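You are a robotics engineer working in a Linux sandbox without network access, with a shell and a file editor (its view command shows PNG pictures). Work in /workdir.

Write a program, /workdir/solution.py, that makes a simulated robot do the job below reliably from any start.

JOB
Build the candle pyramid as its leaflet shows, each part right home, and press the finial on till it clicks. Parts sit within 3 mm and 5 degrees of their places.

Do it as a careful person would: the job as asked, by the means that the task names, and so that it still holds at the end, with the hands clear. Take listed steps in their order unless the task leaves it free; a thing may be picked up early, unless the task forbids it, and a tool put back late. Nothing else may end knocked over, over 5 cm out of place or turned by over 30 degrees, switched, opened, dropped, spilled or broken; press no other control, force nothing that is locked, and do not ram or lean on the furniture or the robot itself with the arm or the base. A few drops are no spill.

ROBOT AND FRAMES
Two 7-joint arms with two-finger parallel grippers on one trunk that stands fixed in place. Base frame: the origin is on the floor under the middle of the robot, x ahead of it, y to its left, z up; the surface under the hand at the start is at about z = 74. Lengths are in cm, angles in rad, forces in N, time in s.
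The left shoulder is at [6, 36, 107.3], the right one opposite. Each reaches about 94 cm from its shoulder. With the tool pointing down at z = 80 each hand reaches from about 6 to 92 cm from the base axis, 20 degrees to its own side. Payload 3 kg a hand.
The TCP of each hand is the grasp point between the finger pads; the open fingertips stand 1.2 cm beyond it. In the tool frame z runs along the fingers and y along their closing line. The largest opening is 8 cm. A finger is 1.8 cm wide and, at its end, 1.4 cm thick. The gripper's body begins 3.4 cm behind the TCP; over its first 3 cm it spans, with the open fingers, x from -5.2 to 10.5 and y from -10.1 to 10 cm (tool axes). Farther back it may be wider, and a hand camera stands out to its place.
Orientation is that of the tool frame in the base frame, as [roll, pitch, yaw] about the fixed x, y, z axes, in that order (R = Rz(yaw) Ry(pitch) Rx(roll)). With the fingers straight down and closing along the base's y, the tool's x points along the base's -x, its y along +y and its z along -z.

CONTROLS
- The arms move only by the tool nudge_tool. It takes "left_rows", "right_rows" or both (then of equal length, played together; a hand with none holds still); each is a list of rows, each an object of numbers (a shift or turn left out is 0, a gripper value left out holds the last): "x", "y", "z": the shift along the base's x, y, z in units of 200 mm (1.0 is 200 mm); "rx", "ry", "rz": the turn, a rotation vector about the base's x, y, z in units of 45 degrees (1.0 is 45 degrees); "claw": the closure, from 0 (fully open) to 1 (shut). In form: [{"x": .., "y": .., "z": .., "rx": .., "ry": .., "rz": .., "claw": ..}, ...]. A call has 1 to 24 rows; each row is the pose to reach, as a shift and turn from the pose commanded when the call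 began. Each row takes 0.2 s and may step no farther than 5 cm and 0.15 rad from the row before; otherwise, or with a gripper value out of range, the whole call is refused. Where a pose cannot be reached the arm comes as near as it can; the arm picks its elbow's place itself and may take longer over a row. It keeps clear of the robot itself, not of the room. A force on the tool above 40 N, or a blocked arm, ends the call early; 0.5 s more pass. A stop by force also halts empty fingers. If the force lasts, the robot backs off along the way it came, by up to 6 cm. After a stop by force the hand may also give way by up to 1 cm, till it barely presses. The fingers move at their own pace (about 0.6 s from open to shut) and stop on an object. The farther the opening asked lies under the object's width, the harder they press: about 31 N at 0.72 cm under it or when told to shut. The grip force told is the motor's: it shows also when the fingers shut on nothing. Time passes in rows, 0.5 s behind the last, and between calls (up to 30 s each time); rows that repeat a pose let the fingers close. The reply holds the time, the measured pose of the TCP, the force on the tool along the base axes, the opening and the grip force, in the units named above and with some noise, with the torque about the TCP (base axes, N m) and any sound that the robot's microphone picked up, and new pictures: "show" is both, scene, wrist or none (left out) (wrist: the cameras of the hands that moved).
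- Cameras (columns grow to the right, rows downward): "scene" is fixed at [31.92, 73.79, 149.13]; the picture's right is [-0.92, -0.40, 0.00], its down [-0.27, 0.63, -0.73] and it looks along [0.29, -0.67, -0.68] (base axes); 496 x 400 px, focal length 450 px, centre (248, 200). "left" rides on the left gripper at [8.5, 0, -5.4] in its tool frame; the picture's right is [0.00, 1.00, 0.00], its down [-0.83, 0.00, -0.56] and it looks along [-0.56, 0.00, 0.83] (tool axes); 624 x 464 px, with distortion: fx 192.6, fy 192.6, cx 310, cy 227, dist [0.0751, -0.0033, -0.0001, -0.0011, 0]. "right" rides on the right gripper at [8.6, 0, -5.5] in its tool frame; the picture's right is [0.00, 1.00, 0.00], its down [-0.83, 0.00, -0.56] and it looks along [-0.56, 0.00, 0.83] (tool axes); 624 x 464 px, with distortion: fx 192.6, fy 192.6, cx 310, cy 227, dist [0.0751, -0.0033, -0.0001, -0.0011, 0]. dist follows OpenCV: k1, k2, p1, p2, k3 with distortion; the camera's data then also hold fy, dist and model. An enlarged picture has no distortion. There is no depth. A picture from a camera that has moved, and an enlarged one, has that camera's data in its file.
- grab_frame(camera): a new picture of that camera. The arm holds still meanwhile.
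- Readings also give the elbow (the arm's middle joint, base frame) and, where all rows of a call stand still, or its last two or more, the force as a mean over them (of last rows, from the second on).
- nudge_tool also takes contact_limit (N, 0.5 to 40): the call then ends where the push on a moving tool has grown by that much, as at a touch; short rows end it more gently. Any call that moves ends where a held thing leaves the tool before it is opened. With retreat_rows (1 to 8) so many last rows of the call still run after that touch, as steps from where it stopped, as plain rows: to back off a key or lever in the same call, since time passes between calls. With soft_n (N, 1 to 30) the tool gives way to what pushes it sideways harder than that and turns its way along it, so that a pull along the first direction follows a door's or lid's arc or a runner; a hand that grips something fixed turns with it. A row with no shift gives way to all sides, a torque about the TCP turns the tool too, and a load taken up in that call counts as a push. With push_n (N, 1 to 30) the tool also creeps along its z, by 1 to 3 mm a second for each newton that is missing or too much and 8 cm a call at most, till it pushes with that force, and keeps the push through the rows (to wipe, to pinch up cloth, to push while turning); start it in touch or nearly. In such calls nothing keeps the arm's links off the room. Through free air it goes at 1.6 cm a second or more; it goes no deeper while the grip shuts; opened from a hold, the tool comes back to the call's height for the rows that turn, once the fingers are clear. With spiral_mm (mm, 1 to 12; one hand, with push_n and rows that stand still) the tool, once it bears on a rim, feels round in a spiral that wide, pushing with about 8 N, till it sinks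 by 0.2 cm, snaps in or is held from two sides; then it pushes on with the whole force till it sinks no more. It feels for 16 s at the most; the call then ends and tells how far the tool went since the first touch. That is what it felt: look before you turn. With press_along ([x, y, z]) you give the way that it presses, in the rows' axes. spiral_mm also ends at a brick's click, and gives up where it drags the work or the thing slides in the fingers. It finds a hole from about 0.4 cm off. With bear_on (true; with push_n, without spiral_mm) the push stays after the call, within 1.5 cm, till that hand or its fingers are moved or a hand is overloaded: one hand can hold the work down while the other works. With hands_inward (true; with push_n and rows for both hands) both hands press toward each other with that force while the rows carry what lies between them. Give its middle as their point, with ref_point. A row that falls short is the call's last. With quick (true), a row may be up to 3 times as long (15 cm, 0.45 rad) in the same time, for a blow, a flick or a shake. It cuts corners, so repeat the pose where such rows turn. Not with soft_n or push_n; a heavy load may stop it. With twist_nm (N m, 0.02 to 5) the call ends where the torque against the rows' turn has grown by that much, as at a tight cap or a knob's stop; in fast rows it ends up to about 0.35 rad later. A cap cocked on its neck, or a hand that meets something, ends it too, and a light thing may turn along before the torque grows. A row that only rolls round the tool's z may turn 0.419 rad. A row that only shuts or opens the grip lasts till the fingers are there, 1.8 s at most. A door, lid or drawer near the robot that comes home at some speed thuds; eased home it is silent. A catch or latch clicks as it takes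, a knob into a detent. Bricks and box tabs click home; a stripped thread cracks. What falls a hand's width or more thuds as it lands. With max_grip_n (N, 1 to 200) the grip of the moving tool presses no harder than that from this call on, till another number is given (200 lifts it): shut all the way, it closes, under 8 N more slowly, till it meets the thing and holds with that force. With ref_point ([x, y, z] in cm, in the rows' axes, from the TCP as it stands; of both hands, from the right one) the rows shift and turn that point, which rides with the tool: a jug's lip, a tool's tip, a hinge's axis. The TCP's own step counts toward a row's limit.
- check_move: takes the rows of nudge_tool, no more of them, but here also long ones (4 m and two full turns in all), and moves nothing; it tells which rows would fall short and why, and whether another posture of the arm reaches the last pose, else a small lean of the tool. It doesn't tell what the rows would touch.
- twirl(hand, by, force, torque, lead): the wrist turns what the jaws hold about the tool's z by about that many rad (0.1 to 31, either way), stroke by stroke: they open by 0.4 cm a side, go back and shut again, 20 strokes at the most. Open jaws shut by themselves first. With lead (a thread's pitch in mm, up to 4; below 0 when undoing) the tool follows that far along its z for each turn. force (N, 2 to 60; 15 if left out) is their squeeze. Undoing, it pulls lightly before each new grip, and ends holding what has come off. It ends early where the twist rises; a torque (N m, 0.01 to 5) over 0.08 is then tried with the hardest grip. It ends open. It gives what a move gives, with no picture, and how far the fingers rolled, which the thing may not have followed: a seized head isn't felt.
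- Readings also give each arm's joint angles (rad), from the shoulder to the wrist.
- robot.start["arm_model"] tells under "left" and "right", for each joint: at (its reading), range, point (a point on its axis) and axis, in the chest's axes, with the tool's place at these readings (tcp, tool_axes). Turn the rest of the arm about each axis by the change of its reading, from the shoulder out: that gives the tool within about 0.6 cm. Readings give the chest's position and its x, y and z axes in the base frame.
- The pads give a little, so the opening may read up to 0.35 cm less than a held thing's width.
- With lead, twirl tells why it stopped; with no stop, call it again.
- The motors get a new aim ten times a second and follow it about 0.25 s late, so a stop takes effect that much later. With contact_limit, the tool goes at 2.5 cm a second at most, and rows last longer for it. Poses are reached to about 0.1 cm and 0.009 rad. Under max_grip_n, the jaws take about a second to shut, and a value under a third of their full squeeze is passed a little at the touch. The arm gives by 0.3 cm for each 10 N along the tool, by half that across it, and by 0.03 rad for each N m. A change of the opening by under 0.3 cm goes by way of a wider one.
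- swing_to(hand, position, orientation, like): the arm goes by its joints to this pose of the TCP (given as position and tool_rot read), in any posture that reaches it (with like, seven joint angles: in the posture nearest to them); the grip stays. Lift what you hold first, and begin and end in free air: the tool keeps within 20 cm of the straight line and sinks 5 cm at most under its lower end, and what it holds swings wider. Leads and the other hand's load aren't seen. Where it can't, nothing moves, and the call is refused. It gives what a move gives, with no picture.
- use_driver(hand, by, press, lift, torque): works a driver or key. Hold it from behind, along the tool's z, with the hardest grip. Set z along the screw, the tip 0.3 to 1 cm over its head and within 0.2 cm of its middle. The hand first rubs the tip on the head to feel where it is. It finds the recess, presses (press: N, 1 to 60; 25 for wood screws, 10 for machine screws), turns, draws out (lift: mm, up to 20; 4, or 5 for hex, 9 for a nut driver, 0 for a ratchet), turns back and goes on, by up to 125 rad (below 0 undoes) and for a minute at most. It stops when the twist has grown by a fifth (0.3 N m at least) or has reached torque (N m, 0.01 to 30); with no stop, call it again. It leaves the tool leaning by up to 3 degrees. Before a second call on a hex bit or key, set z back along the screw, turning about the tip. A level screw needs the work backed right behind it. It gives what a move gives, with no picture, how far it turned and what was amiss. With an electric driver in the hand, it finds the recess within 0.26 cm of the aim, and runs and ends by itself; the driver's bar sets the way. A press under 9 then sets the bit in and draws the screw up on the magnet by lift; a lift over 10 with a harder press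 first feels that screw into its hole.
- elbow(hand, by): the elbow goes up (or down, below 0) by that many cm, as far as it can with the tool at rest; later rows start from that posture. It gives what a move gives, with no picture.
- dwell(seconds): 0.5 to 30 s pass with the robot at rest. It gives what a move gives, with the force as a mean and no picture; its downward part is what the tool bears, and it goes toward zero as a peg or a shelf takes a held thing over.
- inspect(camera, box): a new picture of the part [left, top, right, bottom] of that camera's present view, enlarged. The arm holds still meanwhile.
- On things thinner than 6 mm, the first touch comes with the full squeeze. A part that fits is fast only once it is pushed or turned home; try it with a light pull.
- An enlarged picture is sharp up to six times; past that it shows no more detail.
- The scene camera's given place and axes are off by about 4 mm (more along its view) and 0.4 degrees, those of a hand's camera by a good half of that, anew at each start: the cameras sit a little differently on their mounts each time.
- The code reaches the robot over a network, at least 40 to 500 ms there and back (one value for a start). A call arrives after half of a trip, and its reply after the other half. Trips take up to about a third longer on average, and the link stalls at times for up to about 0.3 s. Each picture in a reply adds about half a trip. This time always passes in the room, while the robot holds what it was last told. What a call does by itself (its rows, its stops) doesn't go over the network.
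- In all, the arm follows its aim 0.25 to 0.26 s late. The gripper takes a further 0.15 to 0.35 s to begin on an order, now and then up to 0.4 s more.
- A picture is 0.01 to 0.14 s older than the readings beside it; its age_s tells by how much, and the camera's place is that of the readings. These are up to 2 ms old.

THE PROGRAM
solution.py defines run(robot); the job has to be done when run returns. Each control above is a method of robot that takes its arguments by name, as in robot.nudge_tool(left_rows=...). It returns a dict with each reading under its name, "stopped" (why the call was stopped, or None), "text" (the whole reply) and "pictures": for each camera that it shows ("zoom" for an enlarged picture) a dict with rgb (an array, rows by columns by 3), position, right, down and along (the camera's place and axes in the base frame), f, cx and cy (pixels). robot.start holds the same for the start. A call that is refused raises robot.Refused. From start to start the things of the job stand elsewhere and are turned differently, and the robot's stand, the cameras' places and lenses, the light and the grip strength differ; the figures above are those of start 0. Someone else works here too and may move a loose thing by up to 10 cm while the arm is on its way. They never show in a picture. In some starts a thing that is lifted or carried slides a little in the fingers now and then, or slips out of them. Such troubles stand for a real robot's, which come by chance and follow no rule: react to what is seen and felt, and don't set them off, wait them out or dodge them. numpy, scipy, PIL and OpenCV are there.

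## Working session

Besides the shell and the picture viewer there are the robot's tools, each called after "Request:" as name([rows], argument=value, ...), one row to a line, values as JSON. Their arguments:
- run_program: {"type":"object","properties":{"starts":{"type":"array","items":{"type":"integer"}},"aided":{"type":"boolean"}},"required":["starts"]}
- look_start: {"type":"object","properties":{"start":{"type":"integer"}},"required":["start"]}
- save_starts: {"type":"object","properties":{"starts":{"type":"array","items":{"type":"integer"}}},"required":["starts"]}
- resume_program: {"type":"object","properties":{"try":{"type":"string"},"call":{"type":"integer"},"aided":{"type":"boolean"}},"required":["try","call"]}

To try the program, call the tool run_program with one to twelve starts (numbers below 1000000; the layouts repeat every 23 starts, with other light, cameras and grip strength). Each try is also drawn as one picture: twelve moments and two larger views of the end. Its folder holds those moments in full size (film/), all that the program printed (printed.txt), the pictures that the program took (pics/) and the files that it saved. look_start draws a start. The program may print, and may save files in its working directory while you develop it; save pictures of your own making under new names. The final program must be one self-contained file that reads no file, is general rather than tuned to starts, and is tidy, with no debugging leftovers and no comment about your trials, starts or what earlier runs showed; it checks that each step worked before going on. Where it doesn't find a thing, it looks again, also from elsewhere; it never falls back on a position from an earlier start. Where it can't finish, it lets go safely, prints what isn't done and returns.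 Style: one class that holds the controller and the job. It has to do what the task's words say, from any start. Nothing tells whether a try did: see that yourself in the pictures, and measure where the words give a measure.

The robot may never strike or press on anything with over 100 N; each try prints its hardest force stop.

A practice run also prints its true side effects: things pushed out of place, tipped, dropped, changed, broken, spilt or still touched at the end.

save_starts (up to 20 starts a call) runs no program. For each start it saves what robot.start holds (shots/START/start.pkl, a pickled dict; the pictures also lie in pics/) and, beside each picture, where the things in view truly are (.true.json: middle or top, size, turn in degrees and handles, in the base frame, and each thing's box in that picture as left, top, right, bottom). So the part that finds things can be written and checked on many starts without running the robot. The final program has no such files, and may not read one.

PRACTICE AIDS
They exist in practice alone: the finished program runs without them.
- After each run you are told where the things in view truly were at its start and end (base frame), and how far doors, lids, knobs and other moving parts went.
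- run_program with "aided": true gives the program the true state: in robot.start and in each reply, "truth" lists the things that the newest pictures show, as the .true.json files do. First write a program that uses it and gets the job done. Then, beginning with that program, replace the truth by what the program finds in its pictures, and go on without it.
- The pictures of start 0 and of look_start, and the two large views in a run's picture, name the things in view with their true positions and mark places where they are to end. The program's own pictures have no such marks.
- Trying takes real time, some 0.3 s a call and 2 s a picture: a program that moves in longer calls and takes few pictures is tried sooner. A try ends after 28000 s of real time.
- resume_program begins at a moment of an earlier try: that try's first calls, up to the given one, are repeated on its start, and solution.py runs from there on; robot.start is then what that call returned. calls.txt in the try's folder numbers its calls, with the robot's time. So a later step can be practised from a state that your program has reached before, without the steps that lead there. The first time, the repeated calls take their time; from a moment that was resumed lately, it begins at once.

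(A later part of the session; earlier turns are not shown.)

View /tmp/a.png

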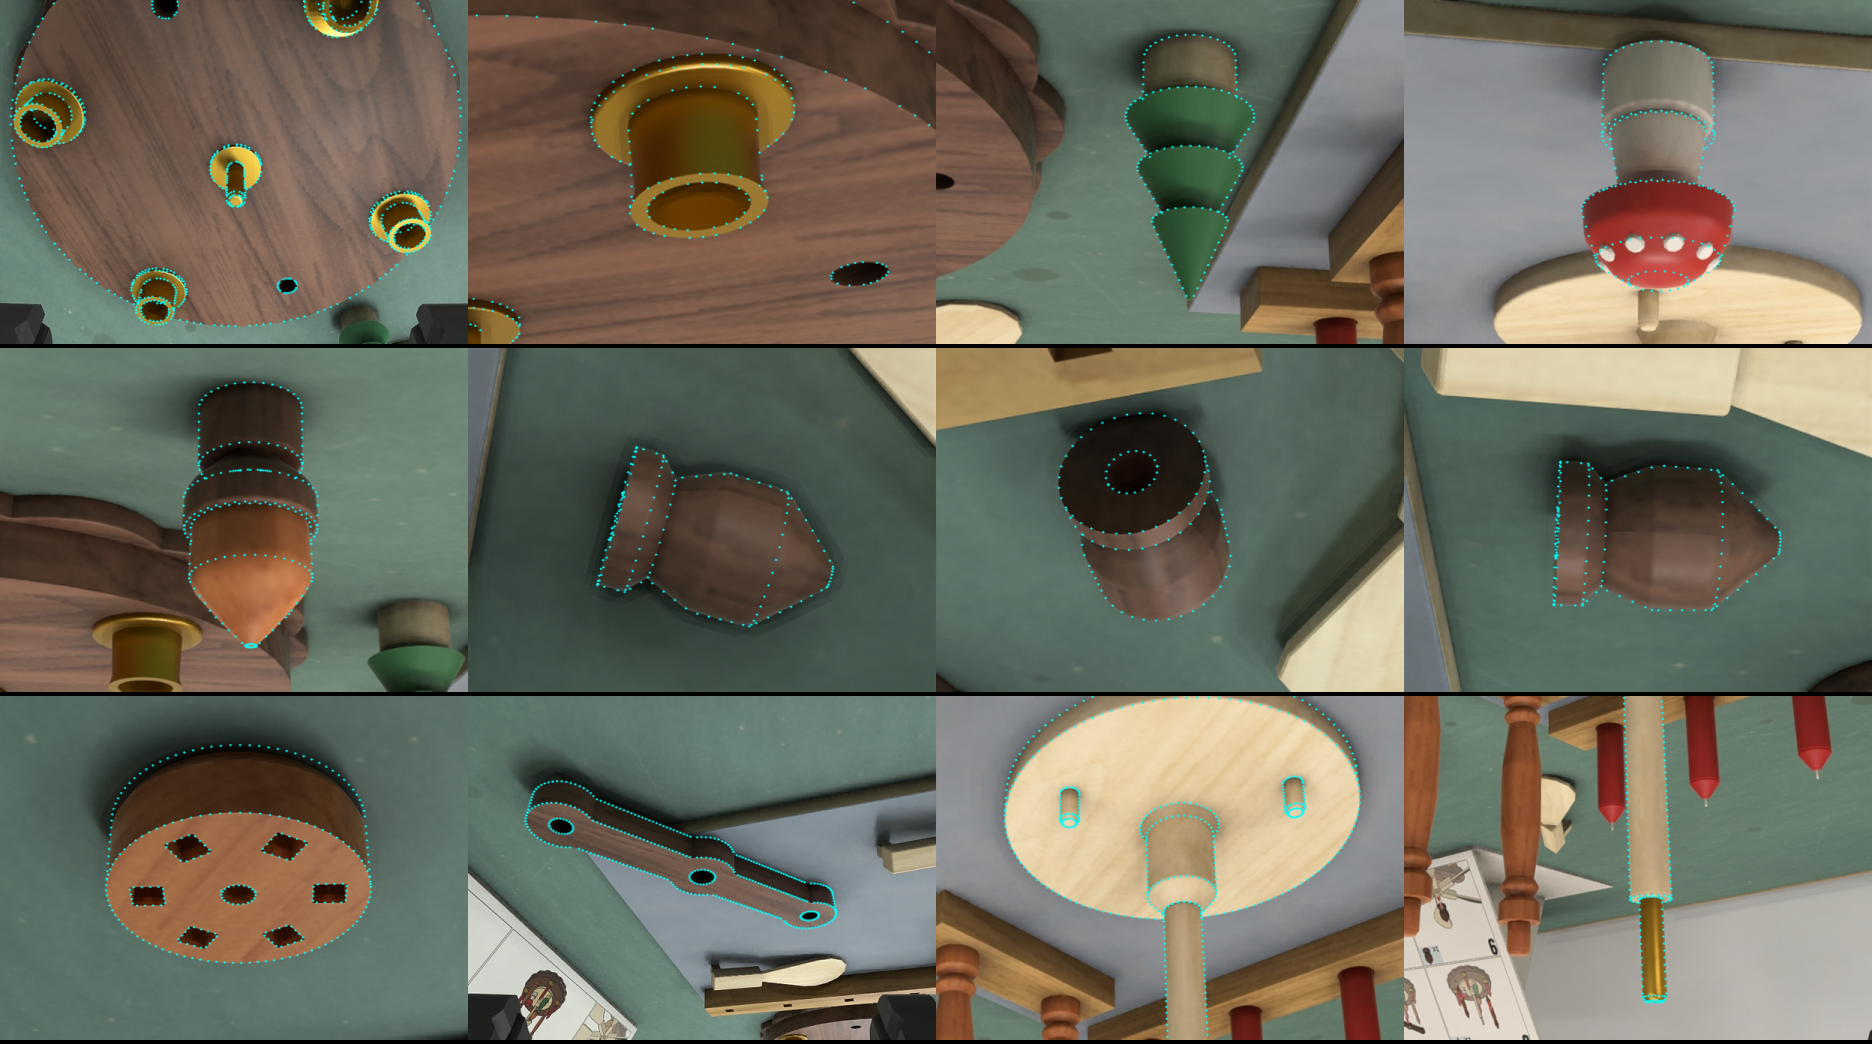

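```bash
cd /workdir && ls . src dev runs && wc -l src/* dev/*.py
```

```text
.:
dev
pics
runs
shots
solution.py
src
start0

dev:
base.py
cal0.py
mfit.py
mosaic.py
ortho.py
tile.py
u.py

runs:
003_start0
004_start0
005_start0
006_start3
007_start1
008_start1
009_start0
010_start0
010_start1
010_start10
010_start11
010_start2
010_start3
010_start4
010_start5
010_start6
010_start7
010_start8
010_start9
011_start0

src:
00_head.py
10_geometry.py
30_edges.py
    9 src/00_head.py
  247 src/10_geometry.py
  104 src/30_edges.py
   67 dev/base.py
   13 dev/cal0.py
   55 dev/mfit.py
   11 dev/mosaic.py
   16 dev/ortho.py
   11 dev/tile.py
    7 dev/u.py
  540 total
```

```bash
cd /workdir && cat src/00_head.py src/10_geometry.py src/30_edges.py
```

```text
"""Builds the candle pyramid in the order of its leaflet."""
import itertools
from types import SimpleNamespace as Record

import cv2
import numpy as np
from scipy.spatial import ConvexHull
from scipy.spatial.transform import Rotation

# ---------------------------------------------------------------- poses and solids (cm, rad)
UP = np.array([0.0, 0.0, 1.0])


def pose(position=(0, 0, 0), turn=(0, 0, 0)):
    """4x4 pose from a position and a rotation vector."""
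    result = np.eye(4)
    result[:3, :3] = cv2.Rodrigues(np.array(turn, float))[0]
    result[:3, 3] = position
    return result


def spin(angle):
    return pose(turn=(0, 0, angle))


def inverse(place):
    result = np.eye(4)
    result[:3, :3] = place[:3, :3].T
    result[:3, 3] = -place[:3, 3] @ place[:3, :3]
    return result


def moved(place, points):
    return points @ place[:3, :3].T + place[:3, 3]


def turn_of(place):
    return Rotation.from_matrix(place[..., :3, :3]).as_rotvec()


def shifted(place, shift=(0, 0, 0), turn=(0, 0, 0)):
    """The pose shifted, and turned about its own origin, along the outer axes."""
    result = pose(turn=turn) @ place
    result[:3, 3] = place[:3, 3] + shift
    return result


def length(vectors):
    return np.sqrt(np.square(vectors).sum(-1))


def unit(vectors):
    vectors = np.asarray(vectors, float)
    return vectors / np.maximum(length(vectors), 1e-9)[..., None]


def angle_between(a, b):
    return np.arccos(np.clip((unit(a) * unit(b)).sum(-1), -1, 1))


def wrapped(angle, period=2 * np.pi):
    return (angle + period / 2) % period - period / 2


def heading(place):
    return np.arctan2(place[1, 0], place[0, 0])


def levelled(place, direction=UP):
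    """The pose turned by the least amount that lays its z axis along the direction."""
    axis = place[:3, 2]
    return shifted(place, turn=unit(np.cross(axis, direction)) * angle_between(axis, direction))


def polar(radius, angles, height=0.0):
    return np.stack(np.broadcast_arrays(radius * np.cos(angles), radius * np.sin(angles), height), -1)


def circle(radius, corners=24):
    return polar(radius, np.arange(corners) * 2 * np.pi / corners)[:, :2]


def rectangle(x0, x1, y0, y1):
    return [(x0, y0), (x1, y0), (x1, y1), (x0, y1)]


def fractions(span, step):
    count = max(1, int(span / step + 0.537))
    return (np.arange(count) + 0.5) / count


def distance_table(outline):
    """Signed distance to a polygon on a grid, as (table, origin, cell)."""
    cell = max(0.04, np.ptp(outline, axis=0).max() / 160)
    origin = outline.min(0) - 1.5
    shape = ((outline.max(0) + 1.5 - origin) / cell).astype(int) + 1
    grid = origin + cell * np.moveaxis(np.indices(shape), 0, -1)
    nearest, inside = np.full(shape, np.inf), np.zeros(shape, bool)
    for a, b in zip(outline, np.roll(outline, -1, 0)):
        side, offset = b - a, grid - a
        along = np.clip(offset @ side / max(side @ side, 1e-12), 0, 1)
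        nearest = np.minimum(nearest, length(offset - along[..., None] * side))
        left = side[0] * offset[..., 1] - side[1] * offset[..., 0] > 0
        inside ^= ((a[1] <= grid[..., 1]) != (b[1] <= grid[..., 1])) & (left == (side[1] > 0))
    return np.where(inside, -nearest, nearest).astype(np.float32), origin, cell


def make_solid(edges, faces, outline, low, high, lathed, material, place, hollow):
    """edges: rows of point, tangent, two face normals and crease (1 convex, -1 concave, 0 smooth)."""
    def stacked(groups):
        return np.concatenate([np.stack(np.broadcast_arrays(*group), -2).reshape(-1, len(group), 3)
                               for group in groups]) @ place[:3, :3].T

    crease = np.concatenate([np.full(np.prod(np.broadcast(*e[:4]).shape) // 3, e[4]) for e in edges])
    edges, faces = stacked([e[:4] for e in edges]), stacked(faces)
    edges[:, 0] += place[:3, 3]
    faces[:, 0] += place[:3, 3]
    return Record(edges=edges, crease=crease, faces=faces, outline=outline, table=None, low=np.array(low),
                  high=np.array(high), lathed=lathed, material=material, local=inverse(place), hollow=hollow)


def crease_of(side, following):
    if angle_between(side, following) < 0.45:
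        return 0
    return 1 if side[0] * following[1] - side[1] * following[0] > 0 else -1


def lathe(material, profile, place=np.eye(4), step=0.2):
    """Solid of revolution about z; the profile runs in (radius, height) from the underside to the top."""
    profile = np.array(profile, float)
    sides = unit(np.diff(profile, axis=0))
    edges, faces = [], []
    for i, (a, b) in enumerate(zip(profile, profile[1:])):
        out, rise = sides[i][1], -sides[i][0]
        if i > 0 and a[0] > 0.05:
            ring = 2 * np.pi * fractions(max(6.3 * a[0], 20 * step), step)
            edges.append((polar(a[0], ring, a[1]), polar(1, ring + np.pi / 2), polar(out, ring, rise),
                          polar(sides[i - 1][1], ring, -sides[i - 1][0]), crease_of(sides[i - 1], sides[i])))
        if abs(out) > 0.1:
            ring, half = 2 * np.pi * fractions(48, 1), np.pi / 48
            line = a + fractions(length(b - a), step)[:, None] * (b - a)
            edges.append((polar(line[:, :1], ring, line[:, 1:]), polar(sides[i][0], ring, sides[i][1]),
                          polar(out, ring - half, rise), polar(out, ring + half, rise), 0))
        for radius, height in a + fractions(length(b - a), 1.6 * step)[:, None] * (b - a):
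            ring = 2 * np.pi * fractions(6.3 * radius, 1.6 * step)
            faces.append((polar(radius, ring, height), polar(out, ring, rise)))
    radius, heights = profile[:, 0].max(), profile[:, 1]
    outline = np.vstack([profile, profile[::-1] * [-1, 1]])
    return make_solid(edges, faces, outline, (-radius, -radius, heights.min()), (radius, radius, heights.max()),
                      True, material, place, False)


def prism(material, outline, bottom, top, place=np.eye(4), step=0.2, hollow=False):
    """A counter-clockwise outline drawn out along z; a hollow one only adds the rims of a hole."""
    outline = np.array(outline, float)
    corners = np.c_[outline, np.zeros(len(outline))]
    sides = np.roll(corners, -1, 0) - corners
    normals = np.cross(unit(sides), UP) * (-1 if hollow else 1)
    heights = (bottom + fractions(top - bottom, step) * (top - bottom))[:, None] * UP
    edges, faces = [], []
    for i, (corner, side, normal) in enumerate(zip(corners, sides, normals)):
        line = corner + fractions(length(side), step)[:, None] * side
        edges += [(line + top * UP, unit(side), normal, UP, 1), (line + bottom * UP, unit(side), normal, -UP, 1)]
        if not hollow:
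            edges.append((corner + heights, UP, normal, normals[i - 1], crease_of(sides[i - 1], side)))
            faces.append((line[::2, None] + heights[::2], normal))
    low, high = outline.min(0), outline.max(0)
    grid = np.array(list(itertools.product(*(a + fractions(b - a, 1.6 * step) * (b - a) for a, b in zip(low, high)))))
    grid = grid[[cv2.pointPolygonTest(outline.astype(np.float32), tuple(p), False) > 0 for p in grid]]
    faces += [(np.c_[grid, np.full(len(grid), z)], way * UP) for z, way in ((top, 1), (bottom, -1))]
    return make_solid(edges, faces, outline, (*low, bottom), (*high, top), False, material, place, hollow)


def block(material, x, y, z, place=np.eye(4), step=0.2):
    return prism(material, rectangle(*x, *y), *z, place, step)


def solid_distance(solid, points):
    """Signed distance of points, given in the solid's own axes."""
    if solid.table is None:
        solid.table = distance_table(solid.outline)
    table, origin, cell = solid.table
    x, y, z = points[..., 0], points[..., 1], points[..., 2]
    u, v = (np.hypot(x, y), z) if solid.lathed else (x, y)
    u, v = (u - origin[0]) / cell + 0.5, (v - origin[1]) / cell + 0.5
    i, j = np.clip(u, 0, table.shape[0] - 1), np.clip(v, 0, table.shape[1] - 1)
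    flat = table[i.astype(int), j.astype(int)] + cell * np.maximum(np.abs(u - i), np.abs(v - j))
    if solid.lathed:
        return flat
    axial = np.maximum(solid.low[2] - z, z - solid.high[2])
    return np.where((flat > 0) & (axial > 0), np.hypot(flat, axial), np.maximum(flat, axial))


def shape_distance(shape, points):
    return np.min([solid_distance(s, moved(s.local, points)) for s in shape.solids], 0)


def make_shape(*solids):
    """Unites solids, leaving out the edges and faces that lie within another of them."""
    shape = Record(solids=[s for s in solids if not s.hollow])
    holes = [s for s in solids if s.hollow]

    def outside(others, points):
        return np.all([np.ones(len(points), bool)] + [solid_distance(o, moved(o.local, points)) > 0 for o in others], 0)

    def rest(solid):
        return [] if solid.hollow else [o for o in shape.solids if o is not solid]

    kept = np.concatenate([outside(rest(s), s.edges[:, 0] - 0.06 * unit(s.edges[:, 2] + s.edges[:, 3])) for s in solids])
    shape.kept = kept
    shape.edges = np.concatenate([s.edges for s in solids])[kept]
    shape.crease = np.concatenate([s.crease for s in solids])[kept]
    kept = np.concatenate([outside(rest(s), s.faces[:, 0] + 0.05 * s.faces[:, 1])
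                           & outside(holes, s.faces[:, 0] - 0.05 * s.faces[:, 1]) for s in shape.solids])
    shape.faces = np.concatenate([s.faces for s in shape.solids])[kept]
    shape.materials = np.concatenate([np.full(len(s.faces), s.material) for s in shape.solids])[kept]
    points = shape.edges[:, 0]
    shape.hull = points[ConvexHull(points).vertices]
    shape.middle = (points.min(0) + points.max(0)) / 2
    shape.radius = length(points - shape.middle).max()
    return shape


def hidden(points, eye, bodies):
    """Which points one of the bodies, each a (shape, pose), hides from the eye."""
    result = np.zeros(len(points), bool)
    rays = eye - points
    reach = length(rays)
    rays = rays / reach[:, None]
    for shape, place in bodies:
        offset = moved(place, shape.middle) - points
        along = np.clip((offset * rays).sum(1), 0, reach)
        passing = np.flatnonzero((length(offset - along[:, None] * rays) < shape.radius) & ~result)
        for solid in shape.solids if len(passing) else ():
            local = solid.local @ inverse(place)
            start, way = moved(local, points[passing]), rays[passing] @ local[:3, :3].T + 1e-9
            ends = np.stack([(solid.low - start) / way, (solid.high - start) / way])
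            enter, leave = np.maximum(ends.min(0).max(1), 0.05), np.minimum(ends.max(0).min(1), reach[passing] - 2.5)
            hit = np.flatnonzero(enter < leave)
            if len(hit):
                steps = enter[hit, None] + (leave - enter)[hit, None] * fractions(14, 1)
                depth = solid_distance(solid, start[hit, None] + steps[..., None] * way[hit, None]).min(1)
                result[passing[hit[depth < -0.035]]] = True
    return result


def outline_points(shape, place, eye, others=(), most=500):
    """Indices of the edge samples that show as lines from the eye."""
    sight = moved(inverse(place), eye) - shape.edges[:, 0]
    a, b = ((sight * shape.edges[:, k]).sum(1) > 0 for k in (2, 3))
    index = np.flatnonzero(np.where(a & b, shape.crease != 0, (a ^ b) & (shape.crease >= 0)))
    if len(index) > most:
        index = index[np.linspace(0, len(index) - 1, most).astype(int)]
    return index[~hidden(moved(place, shape.edges[index, 0]), eye, [(shape, place), *others])]


# ---------------------------------------------------------------- fitting a shape to pictures
def pixels_of(view, points):
    """Image coordinates and depths of points in a view."""
    local = (points - view.place[:3, 3]) @ view.place[:3, :3]
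    depth = np.maximum(local[..., 2], 0.5)
    return view.f * local[..., :2] / depth[..., None] + view.centre, depth


def in_picture(view, pixels, border=2):
    return np.all((pixels >= border) & (pixels <= np.array(view.rgb.shape[1::-1]) - 1 - border), -1)


def sampled(image, pixels):
    flat = pixels.reshape(-1, pixels.shape[-2], 2).astype(np.float32)
    values = cv2.remap(image, flat, None, cv2.INTER_LINEAR, borderMode=cv2.BORDER_REPLICATE)
    return values.reshape(pixels.shape[:-1] + image.shape[2:])


def edge_matches(view, shape, place, index, reach):
    """The strongest picture edges within reach (cm) across each of the shape's edge samples."""
    points = moved(place, shape.edges[index, 0])
    pixels, depth = pixels_of(view, points)
    along = pixels_of(view, points + 0.01 * shape.edges[index, 1] @ place[:3, :3].T)[0] - pixels
    good = in_picture(view, pixels, 4) & (length(along) * depth / view.f > 0.0025)
    if good.sum() < 6:
        return None
    points, pixels, along, cell = points[good], pixels[good], unit(along[good]), depth[good] / view.f
    across = along[:, ::-1] * [-1, 1]
    stride = max(1.0, reach / np.median(cell) / 24)
    count = int(reach / np.median(cell) / stride) + 4
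    offsets = np.arange(-count, count + 1) * stride
    line = pixels[:, None] + offsets[:, None] * across[:, None]
    tones = np.mean([sampled(view.smooth, line + k * 1.5 * along[:, None]) for k in (-1, 0, 1)], 0)
    slope = length(tones[:, 2:] - tones[:, :-2])
    before, peak, after = slope[:, :-2], slope[:, 1:-1], slope[:, 2:]
    strength = peak / (tones[:, 2:-2].mean(-1) + 40) * ((peak > before) & (peak >= after))
    found = offsets[2:-2] + stride * 0.5 * (before - after) / np.minimum(before + after - 2 * peak, -1e-6)
    best = np.argsort(-strength, 1)[:, :5]
    strength, found = np.take_along_axis(strength, best, 1), np.take_along_axis(found, best, 1)
    normals = np.c_[across, -((pixels - view.centre) * across).sum(1) / view.f] @ view.place[:3, :3].T
    return Record(points=points, normals=normals, offsets=found * cell[:, None], cell=cell, index=index[good],
                  weights=strength ** 2 / (strength ** 2 + 0.09 ** 2))


def nearest_edges(matches, expected, spread):
    """Soft choice of each sample's edge around the expected offset, as (offset, weight)."""
    spread = np.maximum(spread, 0.7 * matches.cell)
    likely = matches.weights * np.exp(-0.5 * ((matches.offsets - expected[:, None]) / spread[:, None]) ** 2)
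    sharp = likely ** 2
    offset = (sharp * matches.offsets).sum(1) / np.maximum(sharp.sum(1), 1e-12)
    return offset, likely.max(1) ** 2 / (likely.max(1) + 0.1) / (spread / 0.02) ** 2


def joined(records):
    return Record(**{key: np.concatenate([vars(r)[key] for r in records]) for key in vars(records[0])})


def pose_rates(matches, origin):
    """How each sample moves across its edge when the shape shifts, or turns about the origin."""
    return np.c_[matches.normals, np.cross(matches.points - origin, matches.normals)]


def solve_matches(matches, rates, stiffness, drift, first, last):
    """The step that best lays the samples on their edges, held back by a prior."""
    step = np.zeros(rates.shape[1])
    for spread in np.geomspace(first, last, 6):
        offset, weight = nearest_edges(matches, rates @ step, spread)
        weighted = rates.T * weight / 0.06 ** 2
        firmness = weighted @ rates + stiffness
        step = np.linalg.solve(firmness, weighted @ offset - stiffness @ drift)
    return step, firmness


def fit_shape(shape, start, views, others, reach, spreads, axes=np.eye(3)):
    """Refines a pose on the views' edges. spreads: how far its middle may shift along and turn about the axes."""
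    basis = np.kron(np.eye(2), axes)
    stiffness = basis @ np.diag(1 / np.square(spreads)) @ basis.T
    centring = pose(shape.middle)
    first = middle = start @ centring
    place, fine = start, False
    for attempt in itertools.count():
        if attempt == 0 or fine:
            shown = [outline_points(shape, place, v.place[:3, 3], [*others, *v.hands]) for v in views]
        found = [edge_matches(v, shape, place, index, reach) for v, index in zip(views, shown)]
        if not any(found):
            return Record(place=start, quality=0.0, qualities=[0.0] * len(views), doubt=np.inf)
        matches = joined([m for m in found if m])
        rates = pose_rates(matches, middle[:3, 3])
        drift = np.r_[middle[:3, 3] - first[:3, 3], turn_of(middle @ inverse(first))]
        step, firmness = solve_matches(matches, rates, stiffness, drift, reach / 2, max(reach / 6, 0.015))
        origin, middle = middle[:3, 3], shifted(middle, step[:3], step[3:])
        place = middle @ inverse(centring)
        if fine:
            break
        fine, reach = reach < 0.2, reach / 1.8

    def quality(m):
        miss = np.abs(m.offsets - (pose_rates(m, origin) @ step)[:, None])
        return (m.weights * np.exp(-0.5 * (miss / np.maximum(0.035, 0.9 * m.cell[:, None])) ** 2)).max(1).mean()

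    return Record(place=place, quality=quality(matches), qualities=[quality(m) if m else 0.0 for m in found],
                  doubt=np.sqrt(np.linalg.eigvalsh(np.linalg.inv(firmness)[:3, :3]).max()), found=found)
```

```bash
cd /workdir && cat dev/base.py dev/u.py dev/cal0.py dev/mfit.py dev/tile.py
```

```text
import numpy as np, cv2, pickle
from scipy.spatial.transform import Rotation as Rot
def unit(v):
    v=np.asarray(v,float); return v/np.linalg.norm(v)
def down(yaw=0.,tilt=0.):
    return Rot.from_euler('z',yaw).as_matrix()@Rot.from_euler('y',-tilt).as_matrix()@np.diag([-1.,1,-1])
CAM=np.array([8.55,0,-5.45])
class Ctl:
    def __init__(s,robot):
        s.r=robot; s.last=robot.start; s.n=0
        s.cmd={h:s.pose(h) for h in('left','right')}
    def pose(s,h):
        return np.array(s.last[h+'_position']),Rot.from_euler('xyz',s.last[h+'_tool_rot']).as_matrix()
    def go(s,h,p=None,R=None,claw=None,step=4.0,hold=0,**kw):
        p0,R0=s.cmd[h]
        p=p0 if p is None else np.array(p,float); R=R0 if R is None else R
        rv=Rot.from_matrix(R@R0.T).as_rotvec()
        n=max(1,int(np.ceil(max(np.linalg.norm(p-p0)/step,np.linalg.norm(rv)/0.14))))
        k=0
        while k<n:
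            m=min(24-hold,n-k); rows=[]
            for i in list(range(1,m+1))+[m]*hold:
                d=(p-p0)*i/n/20; r=rv*i/n/(np.pi/4)
                row=dict(x=d[0],y=d[1],z=d[2],rx=r[0],ry=r[1],rz=r[2])
                row={a:float(b) for a,b in row.items()}
                if claw is not None: row['claw']=claw
                rows.append(row)
            s.last=s.r.nudge_tool(**{h+'_rows':rows},**kw); k+=m
            if s.last['stopped']:
                print('STOP',s.last['stopped']); s.cmd[h]=s.pose(h); return s.last
        s.cmd[h]=(p,R)
        return s.last
    def save(s,name,pic):
        pickle.dump(dict(pic=pic,truth=s.shot.get('truth'),read={k:v for k,v in s.last.items() if k not in('pictures','truth')}),open(name+'.pkl','wb'))
        cv2.imwrite(name+'.png',pic['rgb'][:,:,::-1])
    def grab(s,h,name):
        s.shot=s.r.grab_frame(camera=h); s.save(name,s.shot['pictures'][h])
    def zoom(s,h,box,name):
        s.shot=s.r.inspect(camera=h,box=[int(b) for b in box]); s.save(name,s.shot['pictures']['zoom'])
def camR(pic): return np.array([pic['right'],pic['down'],pic['along']]).T
def project(pic,P):
    q=(np.asarray(P,float)-pic['position'])@camR(pic)
    x,y=q[...,0]/q[...,2],q[...,1]/q[...,2]
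    if 'dist' in pic:
        k1,k2,p1,p2,k3=pic['dist']; r=x*x+y*y; g=1+k1*r+k2*r*r+k3*r**3
        x,y=x*g+2*p1*x*y+p2*(r+2*x*x),y*g+p1*(r+2*y*y)+2*p2*x*y
    return np.stack([pic['f']*x+pic['cx'],pic.get('fy',pic['f'])*y+pic['cy']],-1)
class Ctl2(Ctl):
    def __init__(s,robot):
        super().__init__(robot)
        s.mount={}
        for h in('left','right'):
            pic=robot.start['pictures'][h]; p,R=s.pose(h)
            s.mount[h]=(R.T@(pic['position']-p),R.T@camR(pic),pic)
            #print(h,s.mount[h][0].round(2),s.mount[h][1].round(3).tolist(),pic['f'],pic['cx'],pic['cy'],pic['dist'],pic['rgb'].shape)
    def look(s,h,T,d,yaw,tilt,name,rad=None,full=False):
        R=down(yaw,tilt); c,Rc,pic=s.mount[h]
        p=np.array(T)-d*(R@Rc[:,2])-R@c
        s.go(h,p,R,hold=1)
        if 'reach' in s.last['text']: print(name,[l for l in s.last['text'].split('\n') if 'reach' in l])
        if full: s.grab(h,name+'_f')
        if rad: s.at(h,T,rad,name)
    def at(s,h,T,rad,name):
        c,Rc,pic=s.mount[h]; p,R=s.pose(h); Q=R@Rc
        v=dict(pic,position=p+R@c,right=Q[:,0],down=Q[:,1],along=Q[:,2])
        u=project(v,T); r=pic['f']*rad/((np.array(T)-v['position'])@Q[:,2])
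        s.zoom(h,[max(0,u[0]-r*1.34),max(0,u[1]-r),min(624,u[0]+r*1.34),min(464,u[1]+r)],name)
import sys; sys.path.insert(0,'/workdir/dev')
from base import *
def load(f): return pickle.load(open(f+'.pkl','rb'))
def tool(d,h): r=d['read']; return np.array(r[h+'_position']),Rot.from_euler('xyz',r[h+'_tool_rot']).as_matrix()
def ray(pic,u): return camR(pic)@np.array([(u[0]-pic['cx'])/pic['f'],(u[1]-pic['cy'])/pic['f'],1])
def onplane(pic,u,p,n):
    r=ray(pic,u); c=pic['position']; return c+r*((np.array(p)-c)@n)/(r@n)
import sys; sys.path.insert(0,'/workdir/dev')
from u import *
exec(open('/workdir/src/00_head.py').read()); exec(open('/workdir/src/10_geometry.py').read())
import os
E0=np.load('/workdir/dev/cal0.npy') if os.path.exists('/workdir/dev/cal0.npy') else np.array([-0.002,-0.004,-0.907,.002,-.011,-.002,.119,.023,-.09,-.002,-.004,0,-.012,.07,-.012])
def view(name,E=E0,h=None):
    d=load('/workdir/runs/'+name); p=dict(d['pic'])
    if h is None: h=min(('left','right'),key=lambda h:np.linalg.norm(tool(d,h)[0]+tool(d,h)[1]@CAM-p['position']))
    i=int(h=='right'); Q=camR(p); e=E[6*i:6*i+6]
    p['position']=p['position']+Q@e[:3]+i*E[12:15]; Q=Q@Rot.from_rotvec(e[3:]).as_matrix(); p.update(right=Q[:,0],down=Q[:,1],along=Q[:,2],hand=h,d=d,name=name)
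    return p
def bp(name,pts,z,s=0.75,o=(0,0)):
    v=view(name); return np.array([onplane(v,((a-o[0])/s,(b-o[1])/s),[0,0,z],UP)[:2] for a,b in pts])
exec(open('/workdir/dev/cal0.py').read()); exec(open('/workdir/src/30_edges.py').read())
PALE,OAK,WALNUT,CHERRY,RED,FIR,BRASS,WHITE,FELT,TABLE,DARK=range(11)
def V(name,E=E0,h=None,hands=False):
    p=view(name,E,h); T=np.eye(4); T[:3,:3]=Rot.from_matrix(camR(p)).as_matrix(); T[:3,3]=p['position']
    v=Record(place=T,f=p['f'],centre=np.array([p['cx'],p['cy']]),rgb=p['rgb'],smooth=cv2.GaussianBlur(p['rgb'].astype(np.float32),(0,0),0.8),hands=[],name=name,hand=p['hand'],d=p['d'])
    for hh in('left','right'):
        q,R=tool(p['d'],hh); H=np.eye(4);H[:3,:3]=R;H[:3,3]=q; w=p['d']['read'][hh+'_width']/2
        v.hands+=[(FING,H@pose((0,w,0))),(FING,H@spin(np.pi)@pose((0,w,0)))]
    return v
SIDE=pose(turn=np.full(3,2*np.pi/3/np.sqrt(3)))
FING=make_shape(prism(DARK,[(-.1,1.35),(-.1,-.7),(0.8,-2.2),(0.8,-3.5),(2.6,-3.5),(2.6,-2.0),(1.6,-.4),(1.6,1.35)],-1.1,1.1,SIDE))
def draw(v,shape,place,others=(),s=1):
    im=np.ascontiguousarray(cv2.resize(v.rgb[:,:,::-1],None,fx=s,fy=s,interpolation=cv2.INTER_CUBIC))
    i=outline_points(shape,place,v.place[:3,3],[*others,*v.hands],900); u,_=pixels_of(v,moved(place,shape.edges[i,0]))
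    for a in (u+.5)*s-.5:
        if abs(a).max()<5000: cv2.circle(im,(int(a[0]*16),int(a[1]*16)),14,(255,255,0),-1,cv2.LINE_AA,4)
    return im
def sheet(ims,cols,f='/tmp/a.png',w=468):
    o=[]
    for im in ims:
        h=int(w*464/624); s=min(w/im.shape[1],h/im.shape[0]); im=cv2.resize(im,None,fx=s,fy=s,interpolation=cv2.INTER_AREA); c=np.zeros((h,w,3),np.uint8); c[:im.shape[0],:im.shape[1]]=im[:h,:w]; o.append(c)
    while len(o)%cols:o.append(o[0]*0)
    cv2.imwrite(f,np.vstack([np.hstack(o[i:i+cols]) for i in range(0,len(o),cols)]))
def mfit(build,x0,insts,sig=0.15,reaches=(0.5,0.35,0.25,0.15,0.12,0.1),show=None):
    """insts: list of [place,views,spreads,others]"""
    x0=np.array(x0,float); x=x0.copy(); n=len(x); first=[i[0].copy() for i in insts]
    for it,reach in enumerate(reaches):
        sh=make_shape(*build(x)); E=np.concatenate([s.edges for s in build(x)])[:,0]; dE=[]
        for k in range(n):
            for eps in(1e-5,-1e-5):
                y=x.copy();y[k]+=eps; F=np.concatenate([s.edges for s in build(y)])[:,0]
                if F.shape==E.shape: break
            dE.append(((F-E)/eps)[sh.kept])
        dE=np.array(dE); Ms=[];Js=[]; N=n+6*len(insts); st=np.r_[1/np.broadcast_to(sig,n)**2,np.concatenate([1/np.square(i[2]) for i in insts])]; dr=[x-x0]
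        for j,I in enumerate(insts):
            if it==0: I[0]=fit_shape(sh,I[0],I[1],I[3],0.7,I[2]).place
            dr+=[I[0][:3,3]-first[j][:3,3],turn_of(I[0]@inverse(first[j]))]
            for v in I[1]:
                m=edge_matches(v,sh,I[0],outline_points(sh,I[0],v.place[:3,3],[*I[3],*v.hands],1500),reach)
                if m is None: continue
                J=np.zeros((len(m.cell),N)); J[:,:n]=np.einsum('kpi,pi->pk',dE[:,m.index],m.normals@I[0][:3,:3]); J[:,n+6*j:n+6*j+6]=pose_rates(m,I[0][:3,3]); Ms.append(m);Js.append(J)
        step,H=solve_matches(joined(Ms),np.vstack(Js),np.diag(st),np.concatenate(dr),reach/2,max(reach/6,.015))
        x+=step[:n]
        for j,I in enumerate(insts): I[0]=shifted(I[0],step[n+6*j:n+6*j+3],step[n+6*j+3:n+6*j+6])
    sh=make_shape(*build(x)); print('x',x.round(3).tolist()); sd=np.sqrt(np.diag(np.linalg.inv(H))[:n]); print(' weak',[(k,round(s,2)) for k,s in enumerate(sd.tolist()) if s>0.04])
    ims=[]
    for I in insts:
        r=fit_shape(sh,I[0],I[1],I[3],0.15,I[2]); print(' pose',I[0][:3,3].round(3),np.degrees(Rot.from_matrix(I[0][:3,:3]).as_euler('xyz')).round(1),np.round(r.qualities,2))
        ims+=[draw(v,sh,I[0],I[3]) for v in I[1]]
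    return x,sh,ims
def P(x,y,z,yaw=0,roll=0,pitch=0):
    T=np.eye(4);T[:3,3]=x,y,z;T[:3,:3]=Rot.from_euler('xyz',np.radians([roll,pitch,yaw])).as_matrix();return T
FLAT=[1,1,.003,.002,.002,.2]
def pairs(x): return [tuple(p) for p in np.reshape(x,(-1,2))]
r='011_start0/'
import sys,cv2,numpy as np,os
# tile.py out cols [w] files...
out=sys.argv[1];cols=int(sys.argv[2]);w=int(sys.argv[3]);fs=sys.argv[4:]
ims=[]
for f in fs:
    im=cv2.imread(f); h=int(w*464/624); s=min(w/im.shape[1],h/im.shape[0])
    im=cv2.resize(im,None,fx=s,fy=s,interpolation=cv2.INTER_AREA if s<1 else cv2.INTER_CUBIC)
    c=np.zeros((h,w,3),np.uint8); c[:im.shape[0],:im.shape[1]]=im[:h,:w]
    cv2.putText(c,'/'.join(f.split('/')[-2:])[:-4][-30:],(3,13),0,0.45,(0,255,255),1); ims.append(c)
while len(ims)%cols: ims.append(np.zeros_like(ims[0]))
cv2.imwrite(out,np.vstack([np.hstack(ims[i:i+cols]) for i in range(0,len(ims),cols)]))
```

View /workdir/start0/pics/000_scene.png

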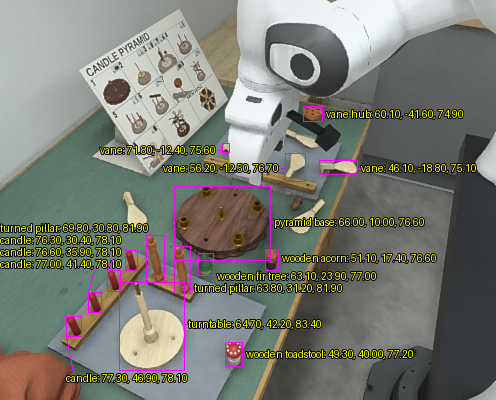

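```bash
cd /workdir && ls runs/011_start0 runs/010_start0 | head -150; python dev/tile.py /tmp/a.png 4 400 runs/011_start0/{vloose0,vloose1,vloose2,vrack0,vrack1,vrack2,rtray0,rtray1,ltray0,ltray1,leaf0,leaf1}.png
```

```text
runs/010_start0:
calls.txt
film
film.png
leaf.pkl
leaf.png
pics
printed.txt
s0.pkl
s0.png
s1.pkl
s1.png
s2.pkl
s2.png
s3.pkl
s3.png
solution.py

runs/011_start0:
acorn0.pkl
acorn0.png
acorn1.pkl
acorn1.png
acorn2.pkl
acorn2.png
bar0.pkl
bar0.png
bar1.pkl
bar1.png
bar2.pkl
bar2.png
base0.pkl
base0.png
calls.txt
candle_h0.pkl
candle_h0.png
candle_h1.pkl
candle_h1.png
candle_own.pkl
candle_own.png
cup0.pkl
cup0.png
film
film.png
fin0.pkl
fin0.png
fin1.pkl
fin1.png
fin2.pkl
fin2.png
hub0.pkl
hub0.png
hub1.pkl
hub1.png
hub2.pkl
hub2.png
leaf0.pkl
leaf0.png
leaf1.pkl
leaf1.png
ltray0.pkl
ltray0.png
ltray1.pkl
ltray1.png
pics
pillar_h0.pkl
pillar_h0.png
pillar_h1.pkl
pillar_h1.png
pillar_own.pkl
pillar_own.png
printed.txt
rtray0.pkl
rtray0.png
rtray1.pkl
rtray1.png
solution.py
toad0.pkl
toad0.png
toad1.pkl
toad1.png
toad2.pkl
toad2.png
toadh_h0.pkl
toadh_h0.png
toadh_h1.pkl
toadh_h1.png
toadh_own.pkl
toadh_own.png
tree0.pkl
tree0.png
tree1.pkl
tree1.png
tree2.pkl
tree2.png
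tthi0.pkl
tthi0.png
tthi1.pkl
tthi1.png
ttlo0.pkl
ttlo0.png
ttlo1.pkl
ttlo1.png
vloose0.pkl
vloose0.png
vloose1.pkl
vloose1.png
vloose2.pkl
vloose2.png
vrack0.pkl
vrack0.png
vrack1.pkl
vrack1.png
vrack2.pkl
vrack2.png
```

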